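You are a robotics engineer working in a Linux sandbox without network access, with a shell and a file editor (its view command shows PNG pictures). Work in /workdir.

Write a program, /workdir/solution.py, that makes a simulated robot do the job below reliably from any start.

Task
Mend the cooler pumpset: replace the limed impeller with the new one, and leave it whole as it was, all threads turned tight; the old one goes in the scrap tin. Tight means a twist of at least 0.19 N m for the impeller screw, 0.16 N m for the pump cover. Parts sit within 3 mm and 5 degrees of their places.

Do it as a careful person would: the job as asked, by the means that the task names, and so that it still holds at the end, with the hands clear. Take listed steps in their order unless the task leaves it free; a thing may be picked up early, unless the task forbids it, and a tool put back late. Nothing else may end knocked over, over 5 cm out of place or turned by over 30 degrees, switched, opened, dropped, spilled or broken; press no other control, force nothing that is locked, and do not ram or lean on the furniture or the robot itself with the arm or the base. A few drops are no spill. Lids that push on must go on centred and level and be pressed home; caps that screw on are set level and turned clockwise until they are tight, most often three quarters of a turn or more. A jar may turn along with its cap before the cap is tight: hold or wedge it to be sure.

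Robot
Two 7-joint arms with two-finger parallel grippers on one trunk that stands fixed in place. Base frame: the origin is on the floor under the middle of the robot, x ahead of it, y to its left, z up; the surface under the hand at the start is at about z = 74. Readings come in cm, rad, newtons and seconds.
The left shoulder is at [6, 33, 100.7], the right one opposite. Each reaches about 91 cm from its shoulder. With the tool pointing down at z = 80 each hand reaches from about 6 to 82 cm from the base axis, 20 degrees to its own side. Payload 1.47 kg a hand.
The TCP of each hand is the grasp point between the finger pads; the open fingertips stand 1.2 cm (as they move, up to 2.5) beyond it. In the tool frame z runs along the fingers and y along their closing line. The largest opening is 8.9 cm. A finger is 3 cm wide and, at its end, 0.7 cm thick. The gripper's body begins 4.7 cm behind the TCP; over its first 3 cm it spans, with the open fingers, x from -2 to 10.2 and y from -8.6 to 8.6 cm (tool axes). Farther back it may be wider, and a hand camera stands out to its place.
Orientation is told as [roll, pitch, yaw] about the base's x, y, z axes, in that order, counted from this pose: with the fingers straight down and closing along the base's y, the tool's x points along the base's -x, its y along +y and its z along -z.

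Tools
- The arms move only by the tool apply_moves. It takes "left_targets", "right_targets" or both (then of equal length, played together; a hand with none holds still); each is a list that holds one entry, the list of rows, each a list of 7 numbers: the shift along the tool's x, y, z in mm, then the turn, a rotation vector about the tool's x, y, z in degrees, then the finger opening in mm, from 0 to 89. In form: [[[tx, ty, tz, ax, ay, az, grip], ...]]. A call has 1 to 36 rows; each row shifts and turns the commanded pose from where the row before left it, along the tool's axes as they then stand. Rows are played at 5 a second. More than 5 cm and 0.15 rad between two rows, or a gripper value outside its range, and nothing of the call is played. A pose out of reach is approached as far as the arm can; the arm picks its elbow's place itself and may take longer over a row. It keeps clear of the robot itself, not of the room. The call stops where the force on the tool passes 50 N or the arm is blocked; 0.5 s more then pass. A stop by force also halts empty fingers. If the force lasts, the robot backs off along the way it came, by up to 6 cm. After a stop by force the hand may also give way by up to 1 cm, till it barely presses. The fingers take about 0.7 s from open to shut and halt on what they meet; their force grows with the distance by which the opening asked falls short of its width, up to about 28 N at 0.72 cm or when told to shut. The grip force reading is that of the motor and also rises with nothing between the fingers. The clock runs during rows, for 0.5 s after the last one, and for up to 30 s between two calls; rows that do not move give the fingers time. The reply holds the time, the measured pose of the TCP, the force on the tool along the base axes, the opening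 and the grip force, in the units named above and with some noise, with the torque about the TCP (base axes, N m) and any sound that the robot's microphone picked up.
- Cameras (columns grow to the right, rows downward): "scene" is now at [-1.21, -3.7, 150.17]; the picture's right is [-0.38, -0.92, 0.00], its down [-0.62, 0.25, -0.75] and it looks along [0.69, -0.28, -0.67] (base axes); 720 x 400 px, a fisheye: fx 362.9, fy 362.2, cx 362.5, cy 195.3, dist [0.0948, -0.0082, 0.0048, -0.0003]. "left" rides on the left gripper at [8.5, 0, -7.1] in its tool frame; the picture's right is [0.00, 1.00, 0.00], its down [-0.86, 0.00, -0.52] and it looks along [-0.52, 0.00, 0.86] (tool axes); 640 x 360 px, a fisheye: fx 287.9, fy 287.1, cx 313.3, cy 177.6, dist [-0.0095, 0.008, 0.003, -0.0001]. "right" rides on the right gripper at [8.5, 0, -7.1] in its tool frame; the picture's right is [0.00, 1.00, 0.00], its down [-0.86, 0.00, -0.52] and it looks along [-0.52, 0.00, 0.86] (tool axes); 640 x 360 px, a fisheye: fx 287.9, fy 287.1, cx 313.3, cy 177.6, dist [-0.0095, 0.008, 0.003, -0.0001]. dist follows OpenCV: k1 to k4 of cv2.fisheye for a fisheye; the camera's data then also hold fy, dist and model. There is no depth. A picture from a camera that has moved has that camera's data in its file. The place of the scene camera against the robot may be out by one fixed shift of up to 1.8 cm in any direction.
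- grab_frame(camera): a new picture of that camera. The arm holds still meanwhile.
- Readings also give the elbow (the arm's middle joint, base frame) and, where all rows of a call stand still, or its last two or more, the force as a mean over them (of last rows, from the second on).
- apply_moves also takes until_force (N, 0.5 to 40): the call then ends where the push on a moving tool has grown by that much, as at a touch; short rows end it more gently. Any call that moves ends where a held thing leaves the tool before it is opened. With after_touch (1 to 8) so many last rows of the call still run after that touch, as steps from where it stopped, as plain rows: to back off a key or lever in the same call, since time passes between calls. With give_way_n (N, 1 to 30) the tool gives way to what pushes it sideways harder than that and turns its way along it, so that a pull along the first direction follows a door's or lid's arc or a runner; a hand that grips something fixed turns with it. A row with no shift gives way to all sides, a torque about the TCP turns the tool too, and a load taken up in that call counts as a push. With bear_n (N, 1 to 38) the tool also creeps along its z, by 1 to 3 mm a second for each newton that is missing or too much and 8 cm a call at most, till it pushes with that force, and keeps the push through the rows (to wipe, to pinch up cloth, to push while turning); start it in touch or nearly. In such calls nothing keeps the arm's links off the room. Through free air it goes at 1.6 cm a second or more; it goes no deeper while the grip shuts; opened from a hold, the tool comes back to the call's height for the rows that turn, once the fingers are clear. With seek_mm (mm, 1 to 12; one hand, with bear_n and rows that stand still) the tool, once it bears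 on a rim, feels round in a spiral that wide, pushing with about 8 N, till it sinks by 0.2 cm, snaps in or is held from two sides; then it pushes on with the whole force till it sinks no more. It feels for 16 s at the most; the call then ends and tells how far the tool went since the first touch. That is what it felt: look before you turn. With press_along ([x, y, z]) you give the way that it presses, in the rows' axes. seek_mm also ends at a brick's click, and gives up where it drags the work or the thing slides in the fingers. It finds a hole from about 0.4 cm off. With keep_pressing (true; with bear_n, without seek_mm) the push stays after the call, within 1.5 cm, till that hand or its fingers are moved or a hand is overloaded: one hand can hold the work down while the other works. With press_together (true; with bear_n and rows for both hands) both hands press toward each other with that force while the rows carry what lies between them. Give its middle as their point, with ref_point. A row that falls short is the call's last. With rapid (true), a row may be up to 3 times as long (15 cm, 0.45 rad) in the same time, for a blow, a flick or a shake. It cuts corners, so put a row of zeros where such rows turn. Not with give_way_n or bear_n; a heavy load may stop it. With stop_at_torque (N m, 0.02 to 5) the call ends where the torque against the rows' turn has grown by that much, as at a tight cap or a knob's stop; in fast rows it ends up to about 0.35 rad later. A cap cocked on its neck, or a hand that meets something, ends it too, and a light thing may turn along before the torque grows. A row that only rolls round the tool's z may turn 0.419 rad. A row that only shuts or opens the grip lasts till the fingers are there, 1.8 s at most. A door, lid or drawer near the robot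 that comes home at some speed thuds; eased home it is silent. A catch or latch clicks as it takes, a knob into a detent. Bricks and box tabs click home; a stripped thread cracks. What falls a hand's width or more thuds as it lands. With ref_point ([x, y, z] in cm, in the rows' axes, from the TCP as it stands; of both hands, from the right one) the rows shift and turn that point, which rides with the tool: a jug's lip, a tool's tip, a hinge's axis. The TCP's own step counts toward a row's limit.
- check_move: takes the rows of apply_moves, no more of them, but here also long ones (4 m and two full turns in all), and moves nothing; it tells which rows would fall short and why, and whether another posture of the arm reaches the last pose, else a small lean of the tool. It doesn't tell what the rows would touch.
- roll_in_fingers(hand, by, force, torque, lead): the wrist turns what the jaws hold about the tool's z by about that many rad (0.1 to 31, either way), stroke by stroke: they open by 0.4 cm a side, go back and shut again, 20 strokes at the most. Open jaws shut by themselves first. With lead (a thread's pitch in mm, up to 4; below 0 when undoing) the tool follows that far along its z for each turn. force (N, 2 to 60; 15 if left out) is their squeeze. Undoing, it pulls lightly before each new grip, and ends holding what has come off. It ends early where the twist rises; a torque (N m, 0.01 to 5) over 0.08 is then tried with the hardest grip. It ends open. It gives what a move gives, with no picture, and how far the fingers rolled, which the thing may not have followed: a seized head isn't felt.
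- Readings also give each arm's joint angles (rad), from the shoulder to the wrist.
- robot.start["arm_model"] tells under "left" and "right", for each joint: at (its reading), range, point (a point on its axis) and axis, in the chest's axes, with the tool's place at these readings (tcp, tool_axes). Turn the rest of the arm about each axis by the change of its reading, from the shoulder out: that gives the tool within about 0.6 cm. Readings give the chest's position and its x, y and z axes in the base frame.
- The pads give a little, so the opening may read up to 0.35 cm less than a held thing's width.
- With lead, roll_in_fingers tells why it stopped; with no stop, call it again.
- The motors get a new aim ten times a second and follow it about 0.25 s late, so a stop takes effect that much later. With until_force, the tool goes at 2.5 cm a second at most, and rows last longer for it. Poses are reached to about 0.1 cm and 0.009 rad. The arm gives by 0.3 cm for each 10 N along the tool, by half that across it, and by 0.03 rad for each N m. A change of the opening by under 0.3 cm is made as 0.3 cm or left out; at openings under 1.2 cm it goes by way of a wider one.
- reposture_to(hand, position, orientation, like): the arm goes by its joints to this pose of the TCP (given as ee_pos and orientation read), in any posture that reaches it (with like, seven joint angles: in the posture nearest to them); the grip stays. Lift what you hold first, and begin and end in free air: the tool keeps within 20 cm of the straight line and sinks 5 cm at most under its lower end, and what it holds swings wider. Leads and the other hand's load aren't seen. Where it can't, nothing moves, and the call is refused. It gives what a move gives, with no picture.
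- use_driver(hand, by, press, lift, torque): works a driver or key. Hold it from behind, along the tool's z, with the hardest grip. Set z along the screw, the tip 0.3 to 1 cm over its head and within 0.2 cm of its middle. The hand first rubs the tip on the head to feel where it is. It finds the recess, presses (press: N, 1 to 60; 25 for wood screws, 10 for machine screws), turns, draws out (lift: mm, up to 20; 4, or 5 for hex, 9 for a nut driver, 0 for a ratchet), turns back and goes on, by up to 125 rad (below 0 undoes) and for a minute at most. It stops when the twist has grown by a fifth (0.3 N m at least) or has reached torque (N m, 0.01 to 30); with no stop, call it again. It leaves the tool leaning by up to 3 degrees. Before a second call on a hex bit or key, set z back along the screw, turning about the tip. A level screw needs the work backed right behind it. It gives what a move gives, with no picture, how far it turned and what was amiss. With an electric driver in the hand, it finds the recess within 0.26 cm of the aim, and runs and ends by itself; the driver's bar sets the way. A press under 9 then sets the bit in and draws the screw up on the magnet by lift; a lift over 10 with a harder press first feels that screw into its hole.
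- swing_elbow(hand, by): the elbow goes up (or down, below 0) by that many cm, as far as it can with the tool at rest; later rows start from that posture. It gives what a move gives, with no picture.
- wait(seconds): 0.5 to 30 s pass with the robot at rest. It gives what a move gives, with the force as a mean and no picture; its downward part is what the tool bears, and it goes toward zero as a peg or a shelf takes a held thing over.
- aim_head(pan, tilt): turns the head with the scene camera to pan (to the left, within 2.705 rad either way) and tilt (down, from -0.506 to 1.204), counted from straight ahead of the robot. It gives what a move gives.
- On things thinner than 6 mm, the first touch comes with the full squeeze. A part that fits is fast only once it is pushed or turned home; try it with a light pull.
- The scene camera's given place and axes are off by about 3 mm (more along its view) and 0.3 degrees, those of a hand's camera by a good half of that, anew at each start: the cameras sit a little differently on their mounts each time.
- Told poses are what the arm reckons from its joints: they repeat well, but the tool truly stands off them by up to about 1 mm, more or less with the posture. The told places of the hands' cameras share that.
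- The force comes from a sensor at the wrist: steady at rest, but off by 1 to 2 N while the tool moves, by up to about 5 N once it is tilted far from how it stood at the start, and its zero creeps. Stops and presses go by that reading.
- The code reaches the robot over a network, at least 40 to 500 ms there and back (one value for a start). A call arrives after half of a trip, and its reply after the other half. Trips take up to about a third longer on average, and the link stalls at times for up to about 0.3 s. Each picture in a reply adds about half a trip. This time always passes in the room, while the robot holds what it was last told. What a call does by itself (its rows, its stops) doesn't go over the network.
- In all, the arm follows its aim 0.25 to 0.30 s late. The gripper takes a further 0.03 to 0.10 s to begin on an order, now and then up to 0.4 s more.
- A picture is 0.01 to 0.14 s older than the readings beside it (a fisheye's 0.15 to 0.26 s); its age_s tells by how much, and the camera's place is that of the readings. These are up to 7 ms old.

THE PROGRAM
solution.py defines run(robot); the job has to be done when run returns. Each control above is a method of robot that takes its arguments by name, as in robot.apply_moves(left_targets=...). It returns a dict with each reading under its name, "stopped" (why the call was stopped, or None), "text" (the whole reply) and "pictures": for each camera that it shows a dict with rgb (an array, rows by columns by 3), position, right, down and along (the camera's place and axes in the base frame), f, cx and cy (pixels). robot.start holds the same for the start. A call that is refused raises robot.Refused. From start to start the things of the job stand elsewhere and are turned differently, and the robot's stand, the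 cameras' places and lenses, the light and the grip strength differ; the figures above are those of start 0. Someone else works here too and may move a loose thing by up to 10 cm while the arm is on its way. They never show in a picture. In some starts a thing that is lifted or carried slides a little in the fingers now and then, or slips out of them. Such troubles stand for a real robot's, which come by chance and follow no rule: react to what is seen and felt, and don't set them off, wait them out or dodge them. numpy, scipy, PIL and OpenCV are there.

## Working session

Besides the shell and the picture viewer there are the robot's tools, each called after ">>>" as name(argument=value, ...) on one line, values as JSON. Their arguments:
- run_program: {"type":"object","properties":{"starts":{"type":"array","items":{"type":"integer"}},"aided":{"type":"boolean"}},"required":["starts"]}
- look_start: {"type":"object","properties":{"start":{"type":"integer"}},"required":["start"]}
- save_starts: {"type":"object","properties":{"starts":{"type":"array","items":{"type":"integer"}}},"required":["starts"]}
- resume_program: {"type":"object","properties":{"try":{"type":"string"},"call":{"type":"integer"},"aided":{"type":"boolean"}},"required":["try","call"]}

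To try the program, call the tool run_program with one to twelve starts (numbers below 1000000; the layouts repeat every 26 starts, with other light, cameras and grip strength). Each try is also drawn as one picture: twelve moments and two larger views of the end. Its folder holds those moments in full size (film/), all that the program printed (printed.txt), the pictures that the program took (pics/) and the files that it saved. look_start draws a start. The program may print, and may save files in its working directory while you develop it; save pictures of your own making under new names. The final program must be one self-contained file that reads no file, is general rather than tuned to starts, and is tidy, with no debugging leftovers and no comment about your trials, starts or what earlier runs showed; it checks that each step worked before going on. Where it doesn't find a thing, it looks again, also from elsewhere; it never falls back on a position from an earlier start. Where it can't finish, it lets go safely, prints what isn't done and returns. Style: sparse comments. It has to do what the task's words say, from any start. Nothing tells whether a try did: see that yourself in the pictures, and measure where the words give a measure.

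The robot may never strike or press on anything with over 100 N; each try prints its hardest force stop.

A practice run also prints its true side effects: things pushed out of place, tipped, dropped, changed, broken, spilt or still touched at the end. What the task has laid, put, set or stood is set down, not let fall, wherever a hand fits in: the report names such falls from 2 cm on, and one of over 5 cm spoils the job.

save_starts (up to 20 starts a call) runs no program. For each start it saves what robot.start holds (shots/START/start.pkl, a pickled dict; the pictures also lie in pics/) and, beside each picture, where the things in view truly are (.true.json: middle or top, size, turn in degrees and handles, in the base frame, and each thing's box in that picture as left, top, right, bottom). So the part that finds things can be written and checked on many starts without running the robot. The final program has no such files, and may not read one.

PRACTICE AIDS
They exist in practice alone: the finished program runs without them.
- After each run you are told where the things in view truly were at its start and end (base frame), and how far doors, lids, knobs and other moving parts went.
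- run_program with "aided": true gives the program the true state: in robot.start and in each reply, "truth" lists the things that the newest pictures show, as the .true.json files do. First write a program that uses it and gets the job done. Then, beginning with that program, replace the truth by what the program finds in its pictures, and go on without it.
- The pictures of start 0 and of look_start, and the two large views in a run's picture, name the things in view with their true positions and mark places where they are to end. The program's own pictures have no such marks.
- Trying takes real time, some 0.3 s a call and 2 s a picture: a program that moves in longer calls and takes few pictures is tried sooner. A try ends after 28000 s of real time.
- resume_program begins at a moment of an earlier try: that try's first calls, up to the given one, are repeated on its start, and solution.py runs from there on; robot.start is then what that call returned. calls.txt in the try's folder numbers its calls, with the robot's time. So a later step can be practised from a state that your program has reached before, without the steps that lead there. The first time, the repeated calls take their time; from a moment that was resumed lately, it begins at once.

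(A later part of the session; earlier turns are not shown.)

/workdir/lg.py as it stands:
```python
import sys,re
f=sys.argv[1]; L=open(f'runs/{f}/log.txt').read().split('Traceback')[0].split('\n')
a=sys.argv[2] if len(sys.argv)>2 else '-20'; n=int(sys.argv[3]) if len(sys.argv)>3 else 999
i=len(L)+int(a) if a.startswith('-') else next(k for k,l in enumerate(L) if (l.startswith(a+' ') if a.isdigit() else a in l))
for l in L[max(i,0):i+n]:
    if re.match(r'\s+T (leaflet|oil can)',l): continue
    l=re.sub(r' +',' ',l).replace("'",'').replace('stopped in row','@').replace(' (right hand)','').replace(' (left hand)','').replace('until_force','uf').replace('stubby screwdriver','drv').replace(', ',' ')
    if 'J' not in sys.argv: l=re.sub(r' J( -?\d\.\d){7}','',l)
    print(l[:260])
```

```bash
cd /workdir && python3 lg.py 023_start347 88 6 | cut -c1-200; python3 lg.py 023_start347 136 30 J | cut -c1-330
```

```text
88 t219.1 R r3 [64.82 -0.09 100.07] [ 0.8 -1.6 -0.8] F [-0.2 0.4 -0.8] Tz 0.01 w 3.12 
 T drv [64.7 -0.4 97.6] tilt 84 yaw -79.0 rel [ 0.18 -0.35 2.46]
89 t249.3 R use_driver {by: -2.44 press: 10 lift: 4} [64.61 -0.1 99.33] [ 2.6 -1.1 -95.2] F [-0.1 0.6 -0.4] Tz -0.01 w 3.12 turned: -2.426
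 T drv [64.4 0.1 96.9] tilt 86 yaw -176.0 rel [ 0.23 -0.34 2.41]
 >> tip [-0.09 -0.31 1.53]
 >> route right screwdriver 0 [65. -0. 99.] [ 69. -27. 89.] [102 102 102 101 96 95 90 89 89 89 89 89 89]
136 grab_frame {camera: left}
 >> find screwdriver [72.74 4.83 75.44] [71.55 -0.81 74.21] [0.27 0.95 0.17] 0.31
 >> across screwdriver 79.96 25.68 Pose(p=array([73.26 5.29 76.96]) yaw=np.float64(-105.6911386617802) tilt=array([19.25 -5.41 0. ])) 99.96 0.0
 >> route left None 0 [75. 7. 85.] [ 55. 54. 102.] [85 86 87 88 89 90 90 91 92 93 94 95 96 97 98 99 100 101 102]
137 t330.6 L r21 [54.91 54.03 102.05] [ -0.2 -0.1 -132.7] F [0.2 -0.5 -0.2] Tz 0.0 w 8.88 J -0.3 0.2 -0.1 1.7 0.0 1.3 0.4 
 >> route right None 0 [ 55. -54. 102.] [73. 5. 82.] [102 101 100 99 98 97 96 95 94 93 93 92 91 90 89 90 95 97 97 97 97 97 97]
138 t337.9 R r31 [73.13 5.36 82.06] [ -0.1 20.1 -105.9] F [-0.4 0.1 0.0] Tz 0.0 w 5.37 J 0.3 1.2 0.3 0.7 -0.0 1.0 -0.9 
139 t339.6 R r15 {uf: 3.0} [73.06 5.34 80.89] [ -0.6 19.6 -106.1] F [7.3 4.8 -2.1] Tz -0.01 w 5.37 J 0.3 1.2 0.3 0.7 -0.0 1.0 -0.9 @ 6: TOUCH
140 t340.9 R r12 {uf: 3.0} [72.94 5.32 80.73] [ -1.3 18.9 -106.4] F [15.2 8.6 -3.7] Tz 0.07 w 5.37 J 0.4 1.3 0.3 0.6 -0.0 1.1 -0.9 @ 3: TOUCH
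141 t343.5 R r11 {uf: 3.0} [72.72 3.6 80.07] [ -5.5 12.6 -122. ] F [125.9 89.7 -40.6] Tz -2.62 w 5.37 J 0.4 1.3 0.3 0.5 -0.0 1.2 -0.6 @ 2: TOUCH
142 t344.2 R r9 {uf: 3.0} [72.77 2.08 80.36] [ -3.6 8.2 -131.3] F [128.5 60.4 -38.3] Tz -2.32 w 5.37 J 0.4 1.4 0.2 0.3 -0.1 1.3 -0.4 @ 1: the arm was blocked (hand on something outside) stops so far: 1
 >> TROUBLE the fingers met something above the fallen screwdriver
 >> route right None 2 [73. 5. 80.] [ 55. -54. 102.] [95 97 97 97 97 97 97 95 90 89 89 90 91 92 92 93 94 95 96 97 98 99 100 101 102]
143 t345.2 R r32 [72.66 2.35 80.35] [ -5.1 8.9 -130.7] F [130.0 63.2 -42.4] Tz -1.95 w 5.37 J 0.4 1.4 0.2 0.4 -0.1 1.3 -0.4 right hand out of reach approached as far as the arm can: row 1 (row 1: the arm is stretched; short by 2.0 cm and 0.017 rad) stops so fa
 >> TROUBLE the right arm did not get where it should
 >> route right None 2 [73. 2. 80.] [ 55. -54. 102.] [97 97 98 97 97 97 96 90 88 88 89 90 91 92 93 94 95 96 97 98 99 100 101 102]
144 t346.8 R r32 [72.61 2.88 80.46] [ -6.9 11.2 -129.4] F [117.9 24.6 38.0] Tz 0.4 w 5.37 J 0.4 1.3 0.2 0.4 0.0 1.3 -0.5 @ 5: the arm was blocked (hand on something outside) stops so far: 2
 >> TROUBLE the right arm did not get where it should
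 >> route right None 0 [73. 3. 80.] [ 55. -54. 102.] [97 97 97 97 97 95 91 89 88 89 90 91 92 93 94 95 96 97 98 99 100 102]
145 t348.3 R r30 [72.04 3.52 80.8] [ -10.1 12.1 -130.2] F [108.1 43.1 46.9] Tz 1.71 w 5.37 J 0.4 1.4 0.2 0.3 0.0 1.3 -0.5 @ 4: the force on the tool passed its limit at 152 N (the readings are from after the stop) stops so far: 3 the hardest at 152 N
 >> TROUBLE the right arm did not get where it should
 >> route right None 0 [72. 4. 81.] [ 55. -54. 102.] [97 97 97 97 97 97 94 89 88 89 90 91 92 93 94 95 96 97 98 99 100 102]
146 t349.9 R r30 [70.7 3.62 82.54] [ -12.8 10.8 -129.4] F [100.5 27.6 56.9] Tz 2.0 w 5.37 J 0.4 1.3 0.2 0.4 0.0 1.4 -0.5 @ 4: the force on the tool passed its limit at 146 N (the readings are from after the stop) stops so far: 4 the hardest at 152 N
 >> TROUBLE the right arm did not get where it should
 >> route right None 2 [71. 4. 83.] [ 55. -54. 102.] [98 98 98 98 98 97 95 89 89 90 91 91 92 93 94 95 96 96 97 98 99 100 101 102]
147 t351.7 R r31 [70.68 3.63 82.55] [ -12.9 10.8 -129.3] F [105.4 25.2 42.2] Tz 2.12 w 5.37 J 0.4 1.3 0.2 0.4 0.0 1.3 -0.5 @ 6: the arm was blocked (hand on something outside) stops so far: 5 the hardest at 152 N
 >> TROUBLE the right arm did not get where it should
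 >> route right None 2 [71. 4. 83.] [ 55. -54. 102.] [98 98 98 98 98 97 95 89 89 90 91 91 92 93 94 95 96 96 97 98 99 100 101 102]
148 t353.5 R r31 [70.67 3.67 82.59] [ -12.9 11.1 -129.1] F [102.4 20.4 50.3] Tz 2.1 w 5.37 J 0.4 1.3 0.2 0.5 0.0 1.3 -0.5 @ 5: the arm was blocked (hand on something outside) stops so far: 6 the hardest at 152 N
 >> TROUBLE the right arm did not get where it should
```

View /workdir/runs/023_start347/film.png

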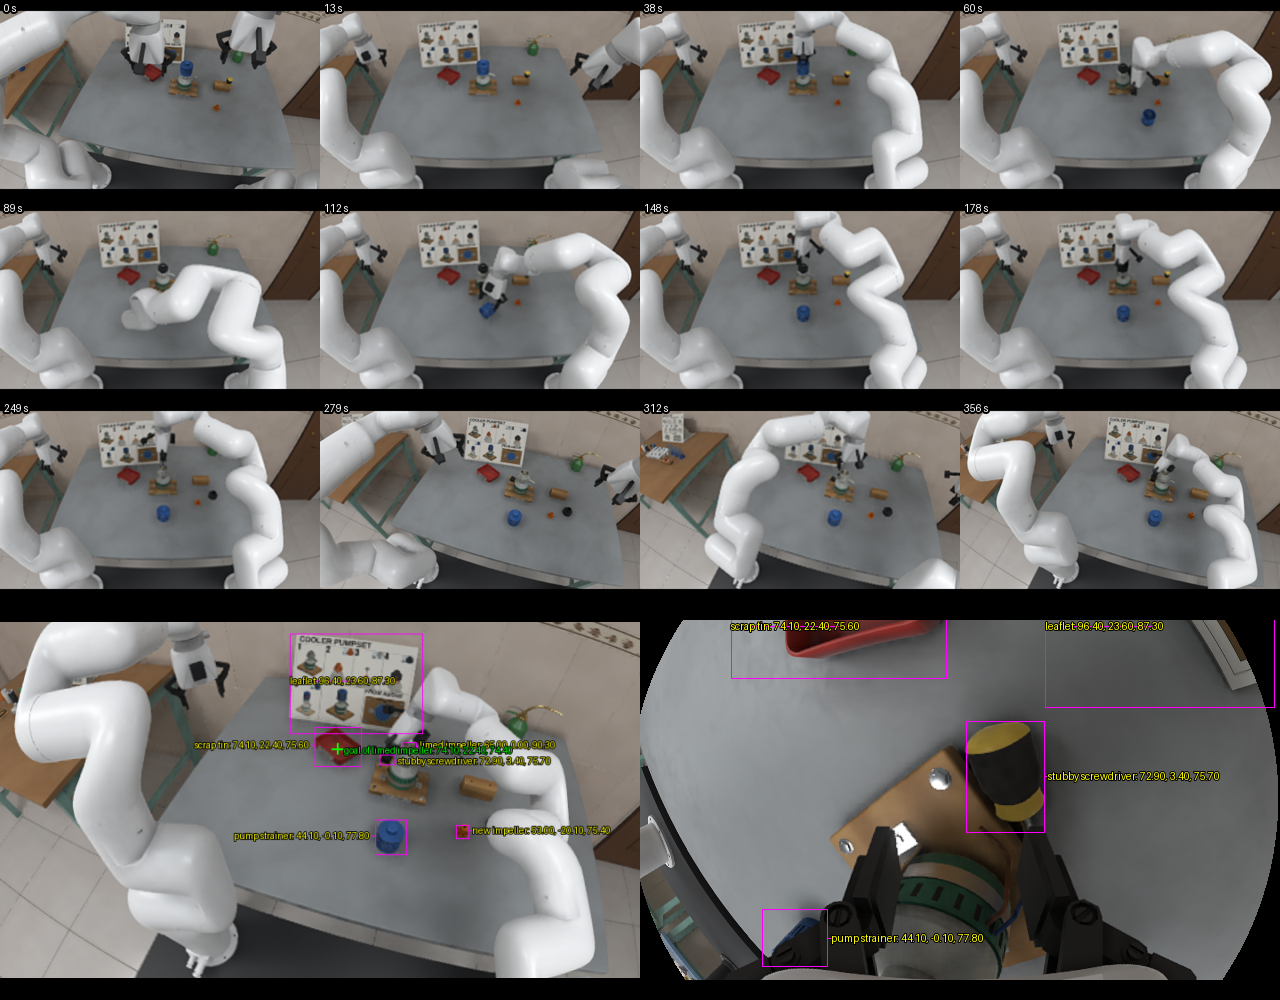

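```bash
cd /workdir; ls; wc -l src/*; cat mk.sh; cat src/a_vision.py
```

```text
colstat.py
dbg.py
drv.py
ed.py
ev.py
geo.py
joint.py
lg.py
lib0.py
main1.py
mk.sh
mock.py
mock2.py
mont.py
pics
rep.py
rep2.py
rep3.py
runs
scr.py
shots
slides.py
solution.py
src
src_019
src_020
src_021
src_022
src_023
start0
summ.py
sv.py
sv2.py
sv3.py
sv4.py
sv5.py
sv6.py
tv.py
tv2.py
tv3.py
tv4.py
v
  284 src/a_vision.py
  244 src/b_arm.py
  200 src/c_bench.py
  229 src/d_hands.py
  344 src/e_job.py
   26 src/t_drops.py
   84 src/t_tumble.py
   53 src/z_dev.py
 1464 total
cat src/a_vision.py src/b_arm.py src/c_bench.py src/d_hands.py src/e_job.py $1 src/z_dev.py > solution.py
python3 -c "import ast;ast.parse(open('solution.py').read())"
"""Replace the impeller of the cooler pumpset. Lengths are in cm, angles in degrees."""
from contextlib import suppress
from dataclasses import dataclass, field, replace
from itertools import product

import cv2
import numpy as np
from scipy.spatial.transform import Rotation

TABLE = 74.0
UP = np.array([0.0, 0.0, 1.0])
BENCH = ((28.0, 84.0), (-58.0, 58.0))


class Trouble(Exception):
    pass


def unit(v):
    return v / (np.linalg.norm(v, axis=-1, keepdims=True) + 1e-9)


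def apart(a, b):
    return float(np.hypot(a[0] - b[0], a[1] - b[1]))


def heading(angle):
    return np.array([np.cos(np.radians(angle)), np.sin(np.radians(angle)), 0.0])


def circle(count):
    return np.array([heading(angle) for angle in np.linspace(0, 360, count, endpoint=False)])


def ramp(v, zero, one):
    return np.clip((v - zero) / (one - zero), 0, 1)


def smooth(image, pixels):
    return cv2.GaussianBlur(image, (0, 0), pixels)


class View:
    """A fisheye picture with its colours taken relative to the grey bench."""

    def __init__(self, picture, hidden=()):
        self.cam = picture
        self.eye = np.array(picture['position'], float)
        self.axes = np.array([picture['right'], picture['down'], picture['along']], float)
        rgb = smooth(np.asarray(picture['rgb'], np.float32), 0.8)
        rows, cols = rgb.shape[:2]
        v, u = np.mgrid[:rows, :cols]
        seen = np.uint8(np.hypot(u - picture['cx'], v - picture['cy']) < 1.07 * picture['f'])
        for points in hidden:
            cv2.fillConvexPoly(seen, cv2.convexHull(np.int32(self.project(points))), 0)
        self.seen = np.float32(seen)
        bench = grid(BENCH, 2.0, TABLE)
        tones = self.sample(rgb, bench)[self.sample(self.seen, bench) > 0.9]
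        if len(tones) < 20:
            tones = rgb[seen > 0]
        level = tones.sum(1)
        self.rgb = rgb / np.median(tones[level >= 0.5 * np.percentile(level, 75)], 0)
        self.tone, self.masks = np.log(self.rgb.mean(2) + 0.05), {}

    def project(self, points):
        x, y, z = np.moveaxis((points - self.eye) @ self.axes.T, -1, 0)
        r = np.hypot(x, y) + 1e-9
        t = np.arctan2(r, z)
        d = t * np.polyval([*self.cam['dist'][::-1], 1.0], np.minimum(t * t, 2.5)) / r
        return np.stack([self.cam['cx'] + self.cam['f'] * d * x, self.cam['cy'] + self.cam['fy'] * d * y], -1)

    def sample(self, image, points):
        uv = np.float32(self.project(points)).reshape(-1, 2)
        padded = np.resize(uv, (len(uv) // 512 + 1, 512, 2))
        values = cv2.remap(image, padded, None, cv2.INTER_LINEAR).reshape(-1, *image.shape[2:])
        return values[:len(uv)].reshape(*points.shape[:-1], *image.shape[2:])

    def blur(self, points):
        return np.linalg.norm(self.eye - points.mean(0)) / self.cam['f']

    def mask(self, colour):
        if colour not in self.masks:
            r, g, b = np.moveaxis(self.rgb + 0.02, -1, 0)
            rg, gb, rb = (r - g) / (r + g), (g - b) / (g + b), (r - b) / (r + b)
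            level = (r + g + b) / 3
            terms = {
                'blue': [(rb, -0.12, -0.28), (gb, -0.04, -0.12)],
                'orange': [(rg, 0.17, 0.25), (gb, 0.17, 0.3)],
                'red': [(rg, 0.18, 0.3), (gb, 0.24, 0.14)],
                'yellow': [(gb, 0.2, 0.3), (rg, 0.13, 0.09), (rg, -0.08, -0.02), (g, 0.4, 0.6)],
                'black': [(level, 0.58, 0.42), (abs(rb), 0.25, 0.15), (abs(rg), 0.2, 0.1)],
                'beige': [(rb, 0.035, 0.075), (rb, 0.32, 0.24), (rg, 0.14, 0.09)],
                'grey': [(abs(rb), 0.09, 0.05), (abs(rg), 0.07, 0.04), (level, 0.3, 0.45), (level, 2.0, 1.7)],
            }[colour]
            self.masks[colour] = np.float32(np.min([ramp(*term) for term in terms], 0))
        return self.masks[colour]

    def match(self, colour, rings, feet, slack, axes=UP):
        """How well a turned body with these (radius, height) rings fills its outline in this colour."""
        radii, heights = np.array(rings, float).T
        feet, axes = feet[:, None], np.broadcast_to(axes, feet.shape)[:, None]
        middle = feet + heights.mean() * axes
        sight = unit(middle - self.eye)
        across = unit(np.cross(sight, axes + 1e-4))
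        angle = (np.arange(20)[:, None] + 0.5) * np.pi / 10
        normal = np.cos(angle) * across + np.sin(angle) * np.cross(across, sight)
        along = np.sum(normal * axes, -1, keepdims=True)
        radial = normal - along * axes
        ring = np.argmax(heights * along + radii * np.linalg.norm(radial, axis=-1, keepdims=True), -1)[..., None]
        edge = feet + heights[ring] * axes + radii[ring] * unit(radial)
        points = np.stack([edge - slack * normal, 0.55 * edge + 0.45 * middle, edge + slack * normal])
        seen = self.sample(self.seen, points).min(0)
        inner, core, outer = self.sample(self.mask(colour), points)
        return np.sum(seen * (0.6 * inner + 0.4 * core - outer), 1) / np.maximum(seen.sum(1), 13)


def grid(area, step, z):
    x, y = np.meshgrid(*(np.arange(low, high + step / 2, step) for low, high in area))
    return np.stack([x.ravel(), y.ravel(), np.full(x.size, z)], -1)


def around(point, radius):
    return [(c - radius, c + radius) for c in point[:2]]


def cube(area, step, low, high):
    return np.vstack([grid(area, step, z) for z in np.arange(low, high, step)])


@dataclass(eq=False)
class Part:
    """A turned body. Its heights count from its foot, that of its seat on the pump from the bench."""
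    name: str
    outline: list  # convex, as rings of radius and height
    looks: list  # colours, each with the rings that it fills
    middle: float = 0.0  # where it is gripped when it lies on its side
    width: float = 0.0  # between the fingers, when it is gripped from above
    grip: float = 0.0  # height of the TCP then
    seat: float = 0.0
    entry: float = 0.0  # how far it slides onto the pump
    rest: float = 0.0  # how much of that is thread
    thread: float = 0.0
    least: float = 0.45  # the score from which it counts as found
    state: str = 'laid'  # or 'fitted', 'held', 'riding', 'lost'
    at: np.ndarray = None

    def __post_init__(self):
        self.radius, self.height = map(float, np.max(self.outline, 0))
        widening, rise = np.diff(self.outline, axis=0).T
        self.rests = np.append([0, 180], np.degrees(np.arctan2(rise, widening)))

    def sink(self, upright):
        """How far the part reaches below its foot, by the upward component of its axis."""
        radii, heights = np.array(self.outline).T
        upright = np.clip(upright, -1, 1)[..., None]
        return np.max(radii * np.sqrt(1 - upright ** 2) - heights * upright, -1)

    def lose(self, near, why):
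        self.state, self.at = 'lost', near
        return Trouble(why)

    def fit(self, views, area, z):
        """The best place for the upright part in the area, and its score."""
        step = 0.25 * self.radius
        for slack in (1.1 * step, 0.6 * step, 0.4 * step):
            feet = grid(area, step, z)
            slack = max(slack, *(view.blur(feet) for view in views))
            scores = np.sort([view.match(*self.looks[0], feet, slack) for view in views], 0)[-2:].mean(0)
            best = feet[np.argmax(scores)]
            area, step = around(best, step), step / 4
        return best, float(scores.max())

    def locate(self, views, points, count):
        """Foot, axis and score of the part in any attitude about one of the points, as the best views show it."""
        colour, rings = self.looks[0]
        hits = np.sort([view.sample(view.mask(colour) * view.seen, points) for view in views], 0)[-min(count, 2)]
        if hits.max(initial=0) < 0.5:
            return None, None, 0.0
        random, height = np.random.default_rng(0), np.mean(rings, 0)[1]
        tilts, bearings = np.radians(random.choice(self.rests, 8000)), random.uniform(0, 2 * np.pi, 8000)
        poses = np.column_stack([random.choice(points[hits >= 0.5], 8000), np.sin(tilts) * np.cos(bearings),
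                                 np.sin(tilts) * np.sin(bearings), np.cos(tilts)])
        blur = max(view.blur(poses[:, :3]) for view in views)
        for spread in (0.4, 0.3, 0.2, 0.14, 0.1, 0.06, 0.03, 0.0):
            poses[:, 3:] = axes = unit(poses[:, 3:])
            aloft = poses[:, 2] - height * axes[:, 2] - self.sink(axes[:, 2]) - TABLE
            poses[:, 2] -= aloft * (aloft < 0.9)
            feet = poses[:, :3] - height * axes
            slack = max((0.06 + 0.5 * spread) * self.radius, blur)
            each = [np.mean([view.match(*look, feet, slack, axes) for look in self.looks], 0) for view in views]
            tipped = abs(np.degrees(np.arccos(axes[:, 2:])) - self.rests).min(1)
            scores = np.sort(each, 0)[-count:].mean(0) * np.where(aloft < 0.9, 1 - np.minimum(tipped, 10) / 150, 0.9)
            best = np.argsort(-scores)[:80]
            scatter = random.normal(size=(80, 30, 6)) * spread * np.repeat([0.5 * self.radius, 0.6], 3)
            poses = np.vstack([poses[best], *(poses[best, None] + scatter)])
        return feet[best[0]], axes[best[0]], float(scores[best[0]])


class Screw(Part):
    """Bright steel has no colour of its own: it shows as a speck on the bare bench, and its attitude by its edges."""

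    def locate(self, views, points, count):
        scores, ring = [], points + 2.4 * circle(12)[:, None]
        for view in views:
            pixel = view.blur(points)
            detail = smooth(view.tone, 0.12 / pixel) - smooth(view.tone, 0.6 / pixel)
            detail = np.sqrt(smooth(detail ** 2, 0.45 / pixel))
            busy = np.sort(view.sample(detail, ring), 0)[8]
            bare = np.minimum(view.sample(view.mask('grey'), ring).mean(0),
                              view.sample(smooth(view.mask('grey'), 0.7 / pixel), points) + 0.1)
            seen = view.sample(view.seen, ring).min(0)
            scores.append(view.sample(detail, points) / (6 * busy + 0.02) * ramp(bare, 0.35, 0.65) * seen)
        scores = np.sort(scores, 0)[-max(count - 1, 1)]
        return points[np.argmax(scores)] - self.middle * UP, UP, float(scores.max())

    def edges(self, view, flange, axis):
        """Points and tangents of the flange, head and shank, as far as the flange does not hide them."""
        sight = unit(flange - view.eye)
        across = unit(np.cross(sight, axis))
        spokes = circle(24) @ np.array([across, np.cross(axis, across), axis])
        shank = [height * axis + side * across for height in np.linspace(-1.05, -0.1, 8) for side in (-0.18, 0.18)]
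        points = np.vstack([0.8 * spokes, 0.42 * spokes[::2] + 0.34 * axis, shank])
        tangents = np.vstack([np.cross(axis, spokes), np.cross(axis, spokes[::2]), np.tile(axis, (16, 1))])
        behind = points @ axis / (sight @ axis)
        shown = (behind < 0.01) | (np.linalg.norm(points - behind[:, None] * sight, axis=1) > 0.8)
        return flange + points[shown], tangents[shown]

    def attitude(self, views):
        """Foot and axis of the resting attitude whose edges best follow the grain of the pictures."""
        shifts, grains, options = grid(around(np.zeros(2), 0.9), 0.06, 0.0), [], []
        for view in views:
            tone = view.tone - smooth(view.tone, 1.5)
            slope = cv2.Sobel(tone, -1, 1, 0) + 1j * cv2.Sobel(tone, -1, 0, 1)
            grain = slope ** 2 / (abs(slope) + 1e-9) / (abs(slope) + 0.24) * view.seen
            grains.append(np.float32(np.dstack([grain.real, grain.imag])))
        for tilt, toward in product((61, 133, 180), circle(36)):
            axis = np.array([toward, UP]).T @ heading(90 - tilt)[:2]
            flange, score = np.append(self.at[:2], TABLE + self.sink(axis[2]) + self.middle * axis[2]), 0
            for view, grain in zip(views, grains):
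                points, tangents = self.edges(view, flange, axis)
                pixels = view.project(points)
                runs = (view.project(points + 0.01 * tangents) - pixels) @ [1, 1j] * 100 * view.blur(points)
                normals = -runs ** 2 / (abs(runs) + 1e-9)
                moved = np.float32(pixels + (view.project(flange + shifts) - view.project(flange))[:, None])
                fits = (cv2.remap(grain, moved, None, cv2.INTER_LINEAR) @ [1, -1j] @ normals).real.reshape(31, 31)
                score += cv2.dilate(fits, np.ones((5, 5))) + 0.2 * fits - 0.04 * abs(runs).sum()
            options.append((score.max(), flange + shifts[score.argmax()] - self.middle * axis, axis))
        return max(options, key=lambda option: option[0])[1:]


def make_parts():
    cage = [(3.45, 0.0), (3.45, 6.0), (1.4, 7.6)]
    cap = [(2.8, 0.0), (2.8, 2.0), (1.5, 3.8)]
    vanes = [(1.85, 0.0), (1.85, 0.3), (0.92, 2.8)]
    bolt = [(0.2, 0.0), (0.8, 1.12), (0.8, 1.2), (0.44, 1.6)]
    handle = [('yellow', [(1.7, 8.4), (1.2, 9.2)]), ('black', [(1.2, 5.0), (1.65, 6.6), (1.7, 8.2)]),
              ('yellow', [(1.4, 4.25), (1.3, 4.9)])]
    return (
        Part('strainer', cage, [('blue', cage)], middle=3.5, width=2.8, grip=8.65, seat=13.5, entry=4.0,
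             state='fitted'),
        Part('cover', cap, [('black', cap)], middle=1.4, width=5.56, grip=2.7, seat=14.7, entry=2.0,
             rest=0.6, thread=0.3, state='fitted'),
        Part('limed impeller', vanes, [('beige', vanes)], middle=1.0, width=1.87, grip=4.15, seat=14.9, entry=3.1,
             state='fitted'),
        Part('new impeller', vanes, [('orange', vanes)], middle=1.0, width=1.82, grip=4.15, seat=14.9, entry=3.1),
        Screw('screw', bolt, [], middle=1.16, width=0.88, grip=3.68, seat=16.6, entry=1.4,
              rest=0.5, thread=0.08, state='fitted'),
        Part('screwdriver', [(0.2, 0.0), (1.7, 8.4), (1.2, 9.35)], handle, middle=7.0, width=3.25, grip=7.19, entry=4.5,
             least=0.28),
        Part('scrap tin', [(7.0, 0.0), (8.0, 3.2)], [('red', [(5.8, 0.0), (6.2, 3.2)])]),
    )


def tip_reach(opening):
    return float(np.interp(opening, [0, 1.5, 3.0, 6.0, 8.9], [2.44, 2.51, 2.5, 2.12, 1.22]))


def finger_hulls(opening):
    """Point sets in the tool frame whose hulls cover the fingers and their links."""
    tip, half = tip_reach(opening), opening / 2
    finger = [(half - 0.2, tip + 0.2), (half + 1.0, tip + 0.2), (half - 0.2, tip - 6.5), (half + 2.2, tip - 6.5)]
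    link = [(half, tip - 5.0), (half + 3.2, tip - 5.0), (half + 4.2, tip - 8.0), (0.5, -7.0)]
    return [np.array([(x, side * y, z) for x in (-1.7, 1.7) for y, z in outline])
            for side in (-1, 1) for outline in (finger, link)]
```

```bash
cd /workdir; cat src/b_arm.py
```

```text
@dataclass
class Pose:
    """TCP place, turn about the vertical (not wrapped) and a level rotation vector that tilts the tool."""
    p: np.ndarray
    yaw: float
    tilt: np.ndarray = field(default_factory=lambda: np.zeros(3))

    @property
    def axes(self):
        turn = Rotation.from_rotvec(self.tilt, degrees=True) * Rotation.from_euler('z', self.yaw, degrees=True)
        return turn.as_matrix() * [-1, 1, -1]

    def beyond(self, length):
        return self.p + length * self.axes[:, 2]

    def placing(self, offset, point):
        """The same attitude, with the point at that offset in the tool frame."""
        return replace(self, p=point - self.axes @ offset)

    def raised(self, height):
        return replace(self, p=self.p + height * UP)

    def toward(self, other, share):
        return Pose(*(a + share * (b - a) for a, b in zip(vars(self).values(), vars(other).values())))

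    def share(self, goal, now):
        """How much of the way to the goal lies behind the third pose."""
        way, gone = (np.append(pose.p - self.p, 0.05 * (pose.yaw - self.yaw)) for pose in (goal, now))
        return gone @ way / (way @ way + 1e-9)

    def to_base(self, points):
        return points @ self.axes.T + self.p


def pitched(yaw, pitch):
    """An attitude with the fingers closing level and the hand leaning toward its camera's side."""
    return Pose(np.zeros(3), yaw, -pitch * heading(yaw + 90))


class Load:
    """How a part lies in the hand. The slant of its axis counts from the hand's, toward the camera."""

    def __init__(self, part, pose, foot, axis=UP):
        self.part, self.yaw = part, pose.yaw
        self.foot = (foot - pose.p) @ pose.axes * [1, 0, 1]
        x, y, z = axis @ pose.axes
        self.slant, self.skew = np.degrees(np.arctan2(x + 1e-6, -z)), abs(y)

    def balls(self):
        axis, side = np.array([np.sin(np.radians(self.slant)), 0, -np.cos(np.radians(self.slant))]), np.eye(3)[1]
        spokes = [side, -side, np.cross(axis, side), np.cross(side, axis)]
        return np.array([(*(self.foot + h * axis + r * spoke), 0) for r, h in self.part.outline for spoke in spokes])


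def hand_balls(opening):
    """Balls in the tool frame that cover the hand, as rows of x, y, z, radius; the first eight are the fingers."""
    half = opening / 2
    finger = [(-0.8, half + 0.3, 1.8, 0.7), (0.8, half + 0.3, 1.8, 0.7), (0, half + 0.7, -1.0, 1.6),
              (0, half + 1.9, -4.5, 2.2), (0, 2.5, -10.0, 4.0)]
    return np.array([(x, side * y, z, r) for x, y, z, r in finger for side in (-1, 1)]
                    + [(0, 0, -16, 4.8), (0, 0, -24, 6.5), (8.5, 0, -7.0, 2.6), (5, 0, -10, 2.2)])


class Link:
    """The robot, with its latest readings."""

    def __init__(self, robot):
        self.robot, self.last = robot, robot.start

    def call(self, name, **arguments):
        try:
            reply = getattr(self.robot, name)(**arguments)
        except self.robot.Refused as refusal:
            raise Trouble(f'{name} was refused: {refusal}')
        if 'left_ee_pos' in reply:
            self.last = reply
        return reply

    def picture(self, camera):
        return self.call('grab_frame', camera=camera)['pictures'][camera]


class Arm:
    REACH = 64.4

    def __init__(self, link, name):
        self.link, self.name = link, name
        self.side = 1 if name == 'left' else -1
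        self.shoulder = np.array([6.0, 33.0 * self.side, 100.7])
        self.opening = min(self.width, 8.9)
        self.load, self.parked, self.mishaps = None, False, []
        self.resync()

    def read(self, key):
        return np.array(self.link.last[f'{self.name}_{key}'], float)

    @property
    def width(self):
        return float(self.read('grip_width'))

    @property
    def z(self):
        return float(self.read('ee_pos')[2])

    @property
    def hang(self):
        return float(np.linalg.norm(self.load.foot)) if self.load else 2.5

    @property
    def pose(self):
        p = self.read('ee_pos')
        turn = Rotation.from_euler('xyz', self.read('orientation'))
        axis = turn.apply(UP)
        tilt = unit(np.cross(UP, axis)) * np.degrees(np.arctan2(np.hypot(*axis[:2]), axis[2]))
        yaw = (Rotation.from_rotvec(-tilt, degrees=True) * turn).as_rotvec(degrees=True)[2]
        rough = self.bearing(p) + self.side * np.degrees(self.read('joint angles')[6] + np.pi)
        return Pose(p, yaw + 360 * round((rough - yaw) / 360), tilt)

    def resync(self):
        self.aim, self.readings = self.pose, 1

    def bearing(self, p):
        return float(np.degrees(np.arctan2(p[1] - self.shoulder[1], p[0] - self.shoulder[0])))

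    def yaws(self, p):
        """The lowest and highest yaw that the last joint allows at this place."""
        return sorted(self.bearing(p) + self.side * spin for spin in (30, 330))

    def stretch(self, pose):
        """Distance from the shoulder to the wrist."""
        flange, axis = pose.beyond(-24.7), pose.axes[:, 2]
        back = self.shoulder - flange
        return float(np.linalg.norm(back - 7.6 * unit(back - axis * (back @ axis))))

    def misgiving(self, pose):
        """How near the pose comes to those in which the arm was held up."""
        mark = np.array([8.0, 0, -24.0])
        return sum(max(10 - np.linalg.norm(pose.to_base(mark) - other.to_base(mark)), 0) for other in self.mishaps)

    def strain(self, pose):
        """How far the wrist would be from where it has room: off the trunk and both shoulders, and within reach."""
        flange, stretch = pose.beyond(-24.7), self.stretch(pose)
        return self.misgiving(pose) + max(stretch - self.REACH, 39 - stretch, 22 - flange[0],
                                          28 - apart(flange, self.shoulder * [1, -1, 1]), 0)

    def held_up(self, why):
        self.mishaps.append(self.pose)
        return Trouble(why)

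    def within_reach(self, pose, reach=REACH):
        """The pose, leaned about the lowest point of hand and load as far as the reach demands."""
        outward = heading(self.bearing(pose.p) - 90)
        for lean in np.arange(0, 50, 0.5):
            leaned = replace(pose, tilt=pose.tilt + lean * outward).placing(self.hang * UP, pose.beyond(self.hang))
            if self.stretch(leaned) <= reach:
                return leaned
        raise Trouble(f'a place is out of reach of the {self.name} arm')

    def rows_between(self, a, b, step, roll):
        rolls = np.array_equal(a.tilt, b.tilt) and np.linalg.norm(b.p - a.p) < 0.3
        turn = abs(b.yaw - a.yaw) / roll if rolls else (abs(b.yaw - a.yaw) + np.linalg.norm(b.tilt - a.tilt)) / 8.0
        count = int(np.ceil(max(np.linalg.norm(b.p - a.p) / step, turn, 1)))
        poses = [a.toward(b, i / count) for i in range(count + 1)]
        rows = []
        for first, second in zip(poses, poses[1:]):
            turn = Rotation.from_matrix(first.axes.T @ second.axes).as_rotvec(degrees=True)
            shift = 10 * (second.p - first.p) @ first.axes
            rows.append([float(v) for v in (*shift, *turn * [not rolls, not rolls, 1], 10 * self.opening)])
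        return rows

    def go(self, *moves, step=4.0, roll=23.5, empty=False, **options):
        """Plays poses, finger openings and pauses (None); returns whether a stop that was asked for ended them."""
        start, rows = self.aim, []
        for move in moves:
            if isinstance(move, float):
                self.opening = move
                if move > 0:
                    self.load = None
            goal = move if isinstance(move, Pose) else self.aim
            rows += self.rows_between(self.aim, goal, step, roll)
            self.aim = goal
        for first in range(0, len(rows), 36):
            reply = self.link.call('apply_moves', **{f'{self.name}_targets': [rows[first:first + 36]]}, **options)
            if reply['stopped'] or 'out of reach' in reply['text']:
                self.aim = start.toward(self.aim, start.share(self.aim, self.pose))
                break
        self.follow('bear_n' in options)
        self.check_load()
        if 'out of reach' in reply['text'] or reply['stopped'] and not options and not empty:
            self.resync()
            raise self.held_up(f'the {self.name} arm did not get where it should')
        return bool(reply['stopped'])

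    def follow(self, lost):
        """Draws the reckoned aim toward the readings, which scatter about it by the joints' friction."""
        pose = self.pose
        pushed = np.linalg.norm(self.read('force')) > 2.0
        if lost or np.linalg.norm(pose.p - self.aim.p) > (4.0 if pushed else 0.6):
            self.resync()
        elif not pushed and abs(pose.yaw - self.aim.yaw) < 2.0:
            self.readings += 1
            self.aim = self.aim.toward(pose, max(1 / self.readings, 0.15))

    def check_load(self):
        if self.load and self.width < 0.4 * self.load.part.width:
            part, self.load = self.load.part, None
            raise part.lose(np.append(self.pose.p[:2], TABLE + 2), f'the {part.name} slipped out of the fingers')

    def holds(self, width):
        return abs(self.width - width) < 0.25

    def release(self, *moves):
        self.go(min(self.width + 1.6, 8.9), *moves, step=2.0)

    def lower(self, goal, force=3.0, step=0.15, past=0.0, short=0.2):
        """Goes down till it is at the goal or meets something; returns how far above the goal it ended."""
        for _ in range(4):
            before = self.z
            met = self.go(goal.raised(-past), step=step, until_force=force)
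            if not met or self.z < goal.p[2] + short or self.z > before - 0.06:
                break
        return self.z - goal.p[2]

    @property
    def twisted(self):
        joints = self.read('joint angles')
        return abs(joints[0]) > 2.2 or abs(joints[2]) > 1.6

    def unwind(self, pose):
        """Goes to the pose by the joints, with the elbow in the arm's upright plane."""
        bearing, out = self.bearing(pose.p), (apart(pose.p, self.shoulder) - 47) / 17
        like = [np.radians(-self.side * bearing), 0.8 * out, 0, 1.7 - 0.7 * out, 0, 1.4,
                np.radians(self.side * (pose.yaw - bearing) - 180)]
        orientation = Rotation.from_matrix(pose.axes * [-1, 1, -1]).as_euler('xyz')
        self.link.call('reposture_to', hand=self.name, position=pose.p.tolist(),
                       orientation=orientation.tolist(), like=[float(v) for v in like])
        self.resync()

    def view(self):
        pose = self.pose
        hidden = [pose.to_base(points) for points in finger_hulls(self.width)]
        return View(self.link.picture(self.name), hidden)
```

```bash
cd /workdir; cat src/c_bench.py
```

```text
class Bench:
    """Where things are, and how the hands get about between them."""

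    def __init__(self, robot):
        self.link = Link(robot)
        self.arms = self.left, self.right = Arm(self.link, 'left'), Arm(self.link, 'right')
        self.parts = make_parts()
        self.strainer, self.cover, self.old, self.new, self.screw, self.driver, self.tin = self.parts
        self.pump = self.holster = self.worker = None
        self.flats = 0.0
        self.overviews = 0

    def seat(self, part):
        return self.pump + part.seat * UP

    def obstacles(self, but=None):
        """Upright cylinders as rows of x, y, radius, top."""
        others = [part for part in self.parts if part is not but]
        top = max([17.7] + [part.seat + part.height for part in others if part.state == 'fitted'
                            or part.state == 'lost' and (part.at is None or apart(part.at, self.pump) < 8)])
        pump_and_spout = [(0, 4.7, top), (-5j, 2.8, 12.5)]
        board = [(x + y, 2.4, 2.3) for x in (-3.6, 0, 3.6) for y in (-6.6j, -3.3j, 0, 3.3j, 6.6j)]
        block = [(4 + y, 2.3, 5.0) for y in (-21j, -24j, -27j)]
        card = [(30 + y, 7.0, 27.0) for y in (8j, 16j, 24j, 32j, 40j)]
        pump = complex(*self.pump[:2])
        turn = (complex(*self.holster[:2]) - pump) / (4 - 27j)
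        things = [((pump + turn * at).real, (pump + turn * at).imag, radius, TABLE + height)
                  for at, radius, height in pump_and_spout + board + block + card]
        things += [(*part.at[:2], part.radius, part.at[2] + part.height)
                   for part in others if part.state == 'laid' and part is not self.tin]
        things += [(*wall[:2], 1.8, TABLE + self.tin.height) for wall in self.tin.at + 6.2 * circle(12)]
        return np.array(things)

    def gaps(self, spots):
        things = self.obstacles()
        return (np.linalg.norm(spots[:, None, :2] - things[:, :2], axis=-1) - things[:, 2]).min(1)

    def room(self, pose, opening, but=None):
        """The least gap between the hand and anything else; the fingers may come close to the bench."""
        balls, things = hand_balls(opening), self.obstacles(but)
        centres = pose.to_base(balls[:, :3])
        level = np.linalg.norm(centres[:, None, :2] - things[:, :2], axis=-1) - things[:, 2]
        above = centres[:, None, 2] - things[:, 3]
        gaps = np.where((level > 0) & (above > 0), np.hypot(level, above), np.maximum(level, above)).min(1)
        gaps[8:] = np.minimum(gaps[8:], centres[8:, 2] - TABLE)
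        return float((gaps - balls[:, 3]).min())

    def clear_height(self, arm, pose, things):
        """The least height of the TCP, at this place and attitude, that keeps hand and load well clear."""
        balls = hand_balls(max(arm.opening, arm.width))
        if arm.load:
            balls = np.vstack([balls, arm.load.balls()])
        centres, wide = pose.to_base(balls[:, :3]), balls[:, 3:]
        level = np.linalg.norm(centres[:, None, :2] - things[:, :2], axis=-1) - things[:, 2]
        tops = np.where(level < wide + 2.4, things[:, 3] + 3.0, TABLE + 4.5).max(1)
        return pose.p[2] + float(np.max(tops + wide[:, 0] - centres[:, 2]))

    def free_spot(self, arms, gap=9.0, alone=False):
        """A place on the bench that these arms reach well; what one arm alone needs goes to that arm's side."""
        spots = grid(((25 + gap, 66), (-50, 50)), 2.0, TABLE)
        reaches = [np.linalg.norm(spots[:, :2] - arm.shoulder[:2], axis=1) for arm in arms]
        cost = (np.linalg.norm(spots - self.pump, axis=1) + 10 * np.maximum(gap - self.gaps(spots), 0)
                + sum(20 * np.maximum(reach - 72 + gap, 0) + 6 * np.maximum(50 - reach, 0) for reach in reaches)
                + alone * np.maximum(16 - arms[0].side * spots[:, 1], 0))
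        return spots[np.argmin(cost)]

    def travel(self, arm, goal, step=4.0):
        """Goes to the goal with the other arm out of the way."""
        self.park(self.left if arm is self.right else self.right)
        self.cross(arm, goal, step)

    def route(self, arm, start, goal, bulge):
        """The cost and the poses of a way that bends aside by so much; a load stays as low as it can."""
        count = int(max((apart(start.p, goal.p) + abs(bulge)) / 3.0, np.linalg.norm(goal.tilt - start.tilt) / 7)) + 2
        first, last = start.yaw, goal.yaw
        if min(apart(start.p, arm.shoulder), apart(goal.p, arm.shoulder)) < 54 or bulge:
            # Near its highest yaw the arm swings its elbow out, and would twist round close by the shoulder.
            first, last = (min(pose.yaw, arm.yaws(pose.p)[1] - 60) for pose in (start, goal))
        if start.p[2] < goal.p[2]:
            first = np.clip(first, last - 7 * count, last + 7 * count)
        else:
            last = np.clip(last, first - 7 * count, first + 7 * count)
        legs = [(start.yaw, first, 0, 0), (first, last, 0, 1), (last, goal.yaw, 1, 1)]
        marks = [np.linspace((a, begin), (b, end), count if begin < end else int(np.ceil(abs(b - a) / 23)), False)
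                 for a, b, begin, end in legs]
        aside, poses = bulge * np.cross(UP, unit((goal.p - start.p) * [1, 1, 0])), []
        for yaw, share in np.vstack([*marks, (goal.yaw, 1)]):
            pose = start.toward(goal, share)
            poses.append(Pose(pose.p + aside * 4 * share * (1 - share), yaw, pose.tilt))
        places, things = np.array([pose.p for pose in poses]), self.obstacles()
        wanted = np.minimum(places[:, 2], min(start.p[2], goal.p[2]) if arm.load else np.inf)
        wanted = np.maximum(wanted, [self.clear_height(arm, pose, things) for pose in poses])
        way = np.append(0, np.cumsum(np.linalg.norm(np.diff(places[:, :2], axis=0), axis=1)))
        heights = np.max(wanted - 2.5 * np.maximum(abs(way - way[:, None]) - 2.0, 0), 1)
        poses = [pose.raised(z - pose.p[2]) for pose, z in zip(poses, heights)]
        climb = abs(np.diff([start.p[2], *heights, goal.p[2]])).sum()
        awkward = [max(arm.strain(pose), 46 - apart(pose.p, arm.shoulder), 36 - pose.p[0]) for pose in poses]
        aloft = np.diff(way) @ (heights[1:] - heights.min()) * bool(arm.load)
        return way[-1] + climb + 0.2 * aloft + 2 * sum(awkward), poses

    def cross(self, arm, goal, step=4.0):
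        """Goes over or round whatever lies in the way."""
        arm.parked = False
        if not arm.load and (arm.twisted or arm.read('joint angles')[1] < -0.5 and arm.z > 105):
            if arm.z < 104:
                arm.go(arm.within_reach(arm.aim.raised(104 - arm.z)))
            arm.unwind(self.parking(arm))
        routes = [self.route(arm, arm.aim, goal, bulge) for bulge in (0, 6, -6, 12, -12, 18, -18)]
        poses = min(routes, key=lambda route: route[0])[1]
        log('route', arm.name, arm.load and arm.load.part.name, int(np.argmin([r[0] for r in routes])), arm.aim.p.round(), goal.p.round(), [int(p.p[2]) for p in poses])
        if poses[0].p[2] > arm.aim.p[2] + 1:
            poses.insert(0, poses[0])
        if poses[-1].p[2] > goal.p[2] + 1:
            poses += [poses[-1], goal.raised(1.0)]
        arm.go(*map(arm.within_reach, [*poses, goal]), None, step=step)

    def parking(self, arm):
        p = np.array([55.0, 54.0 * arm.side, 102.0])
        return Pose(p, np.mean(arm.yaws(p)))

    def park(self, arm):
        if not arm.parked:
            pose = self.parking(arm)
            low, high = arm.yaws(pose.p)
            self.cross(arm, replace(pose, yaw=np.clip(arm.aim.yaw, low + 30, high - 60)))
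            arm.parked = True

    def overview(self):
        """Three views of the bench with both hands drawn back, each time from a little elsewhere."""
        for arm in self.arms:
            if self.holster is not None and arm.z < 108:
                self.park(arm)
        x, y, pan = [(36, 36, 0.0), (42, 40, -0.3), (42, 30, 0.3)][self.overviews % 3]
        self.overviews += 1
        for arm in self.arms:
            p = np.array([x, y * arm.side, 111.0])
            arm.unwind(Pose(p, arm.bearing(p) + 30 * arm.side, np.array([-12.0 * arm.side, -12, 0])))
            arm.parked = False
        self.link.call('aim_head', pan=pan, tilt=0.9)
        return [View(self.link.picture('scene')), self.left.view(), self.right.view()]

    def look_round(self, point, close=False):
        """Three near views of a place, from three sides and from as low as there is room."""
        arm = min(self.arms, key=lambda one: abs(apart(one.shoulder, point) - 55) + 8 * one.parked - one.side * point[1] / 2)
        low, high = arm.yaws(point)
        arm.opening, views = 1.2 if close else 8.9, []
        for side in sorted(np.linspace(low + 20, high - 80, 3), reverse=arm.aim.yaw > low + 120):
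            options = []
            for height, yaw in product(np.arange(3.5 if close else 10, 28, 2), side + np.array([0, 18, -18, 35, -35])):
                beyond = 3.2 if close else 3.5 - 0.7 * height
                pose = arm.within_reach(Pose(point + height * UP + beyond * heading(yaw), yaw))
                crowding = 10 * max(2.5 - self.room(pose, arm.opening), 0) + arm.misgiving(pose)
                options.append((height + crowding + abs(yaw - side) / 20, pose))
            self.travel(arm, min(options, key=lambda option: option[0])[1])
            views.append(arm.view())
        return views

    def hiding_places(self, part):
        area, step = ((21.0, 86.0), BENCH[1]), 0.35 * part.radius
        if part is self.screw:
            points = grid(area, step, TABLE + 0.6)
            return points[self.gaps(points) > 0.4]
        return np.vstack([cube(area, step, TABLE, TABLE + 8), cube(around(self.pump, 7), step, TABLE + 8, TABLE + 24),
                          cube(around(self.holster, 3), step, TABLE + 8, TABLE + 12)])

    def find(self, part):
        """Foot and axis of a lost part, however it lies."""
        points = self.hiding_places(part)
        for attempt in range(12):
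            guess, least = part.at, part.least
            if guess is None:
                foot, axis, score = part.locate(self.overview(), points, 2 if attempt < 5 else 1)
                least /= 2
            else:
                gaps = np.linalg.norm((points - guess)[:, :2], axis=1)
                foot, axis, score = part.locate(self.look_round(guess), points[gaps < 16], 3)
                if score < least:
                    points = points[gaps > 6]
            log('find', part.name, guess, foot, axis, score)
            part.at = foot + part.middle * axis if score >= least else None
            if guess is not None and part.at is not None and np.linalg.norm(part.at - guess) < 4:
                return part.attitude(self.look_round(part.at, close=True)) if part is self.screw else (foot, axis)
        raise Trouble(f'the {part.name} is not to be found')

    def sight(self, arm, part):
        """Looks at an upright part from close by; returns whether it is still about where it was thought to be."""
        view = arm.view()
        at, score = part.fit([view], around(part.at, 12.0), part.at[2])
        log('sight', part.name, at, score)
        if score < 0.4:
            raise part.lose(part.at if part is self.tin else None, f'the {part.name} is not where it was')
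        moved, part.at = apart(at, part.at), at
        if part is self.driver:
            rim, turn = np.multiply.outer([1.65, 1.75, 1.85, 1.95], circle(72)), circle(72) @ [1, 1j, 0]
            yellow = view.sample(view.mask('yellow'), at + 8.6 * UP + rim).mean(0)
            self.flats += (np.degrees(np.angle(-yellow @ turn ** 4)) / 4 - 5 - self.flats + 45) % 90 - 45
            log('flats', self.flats)
        return moved < 2.5
```

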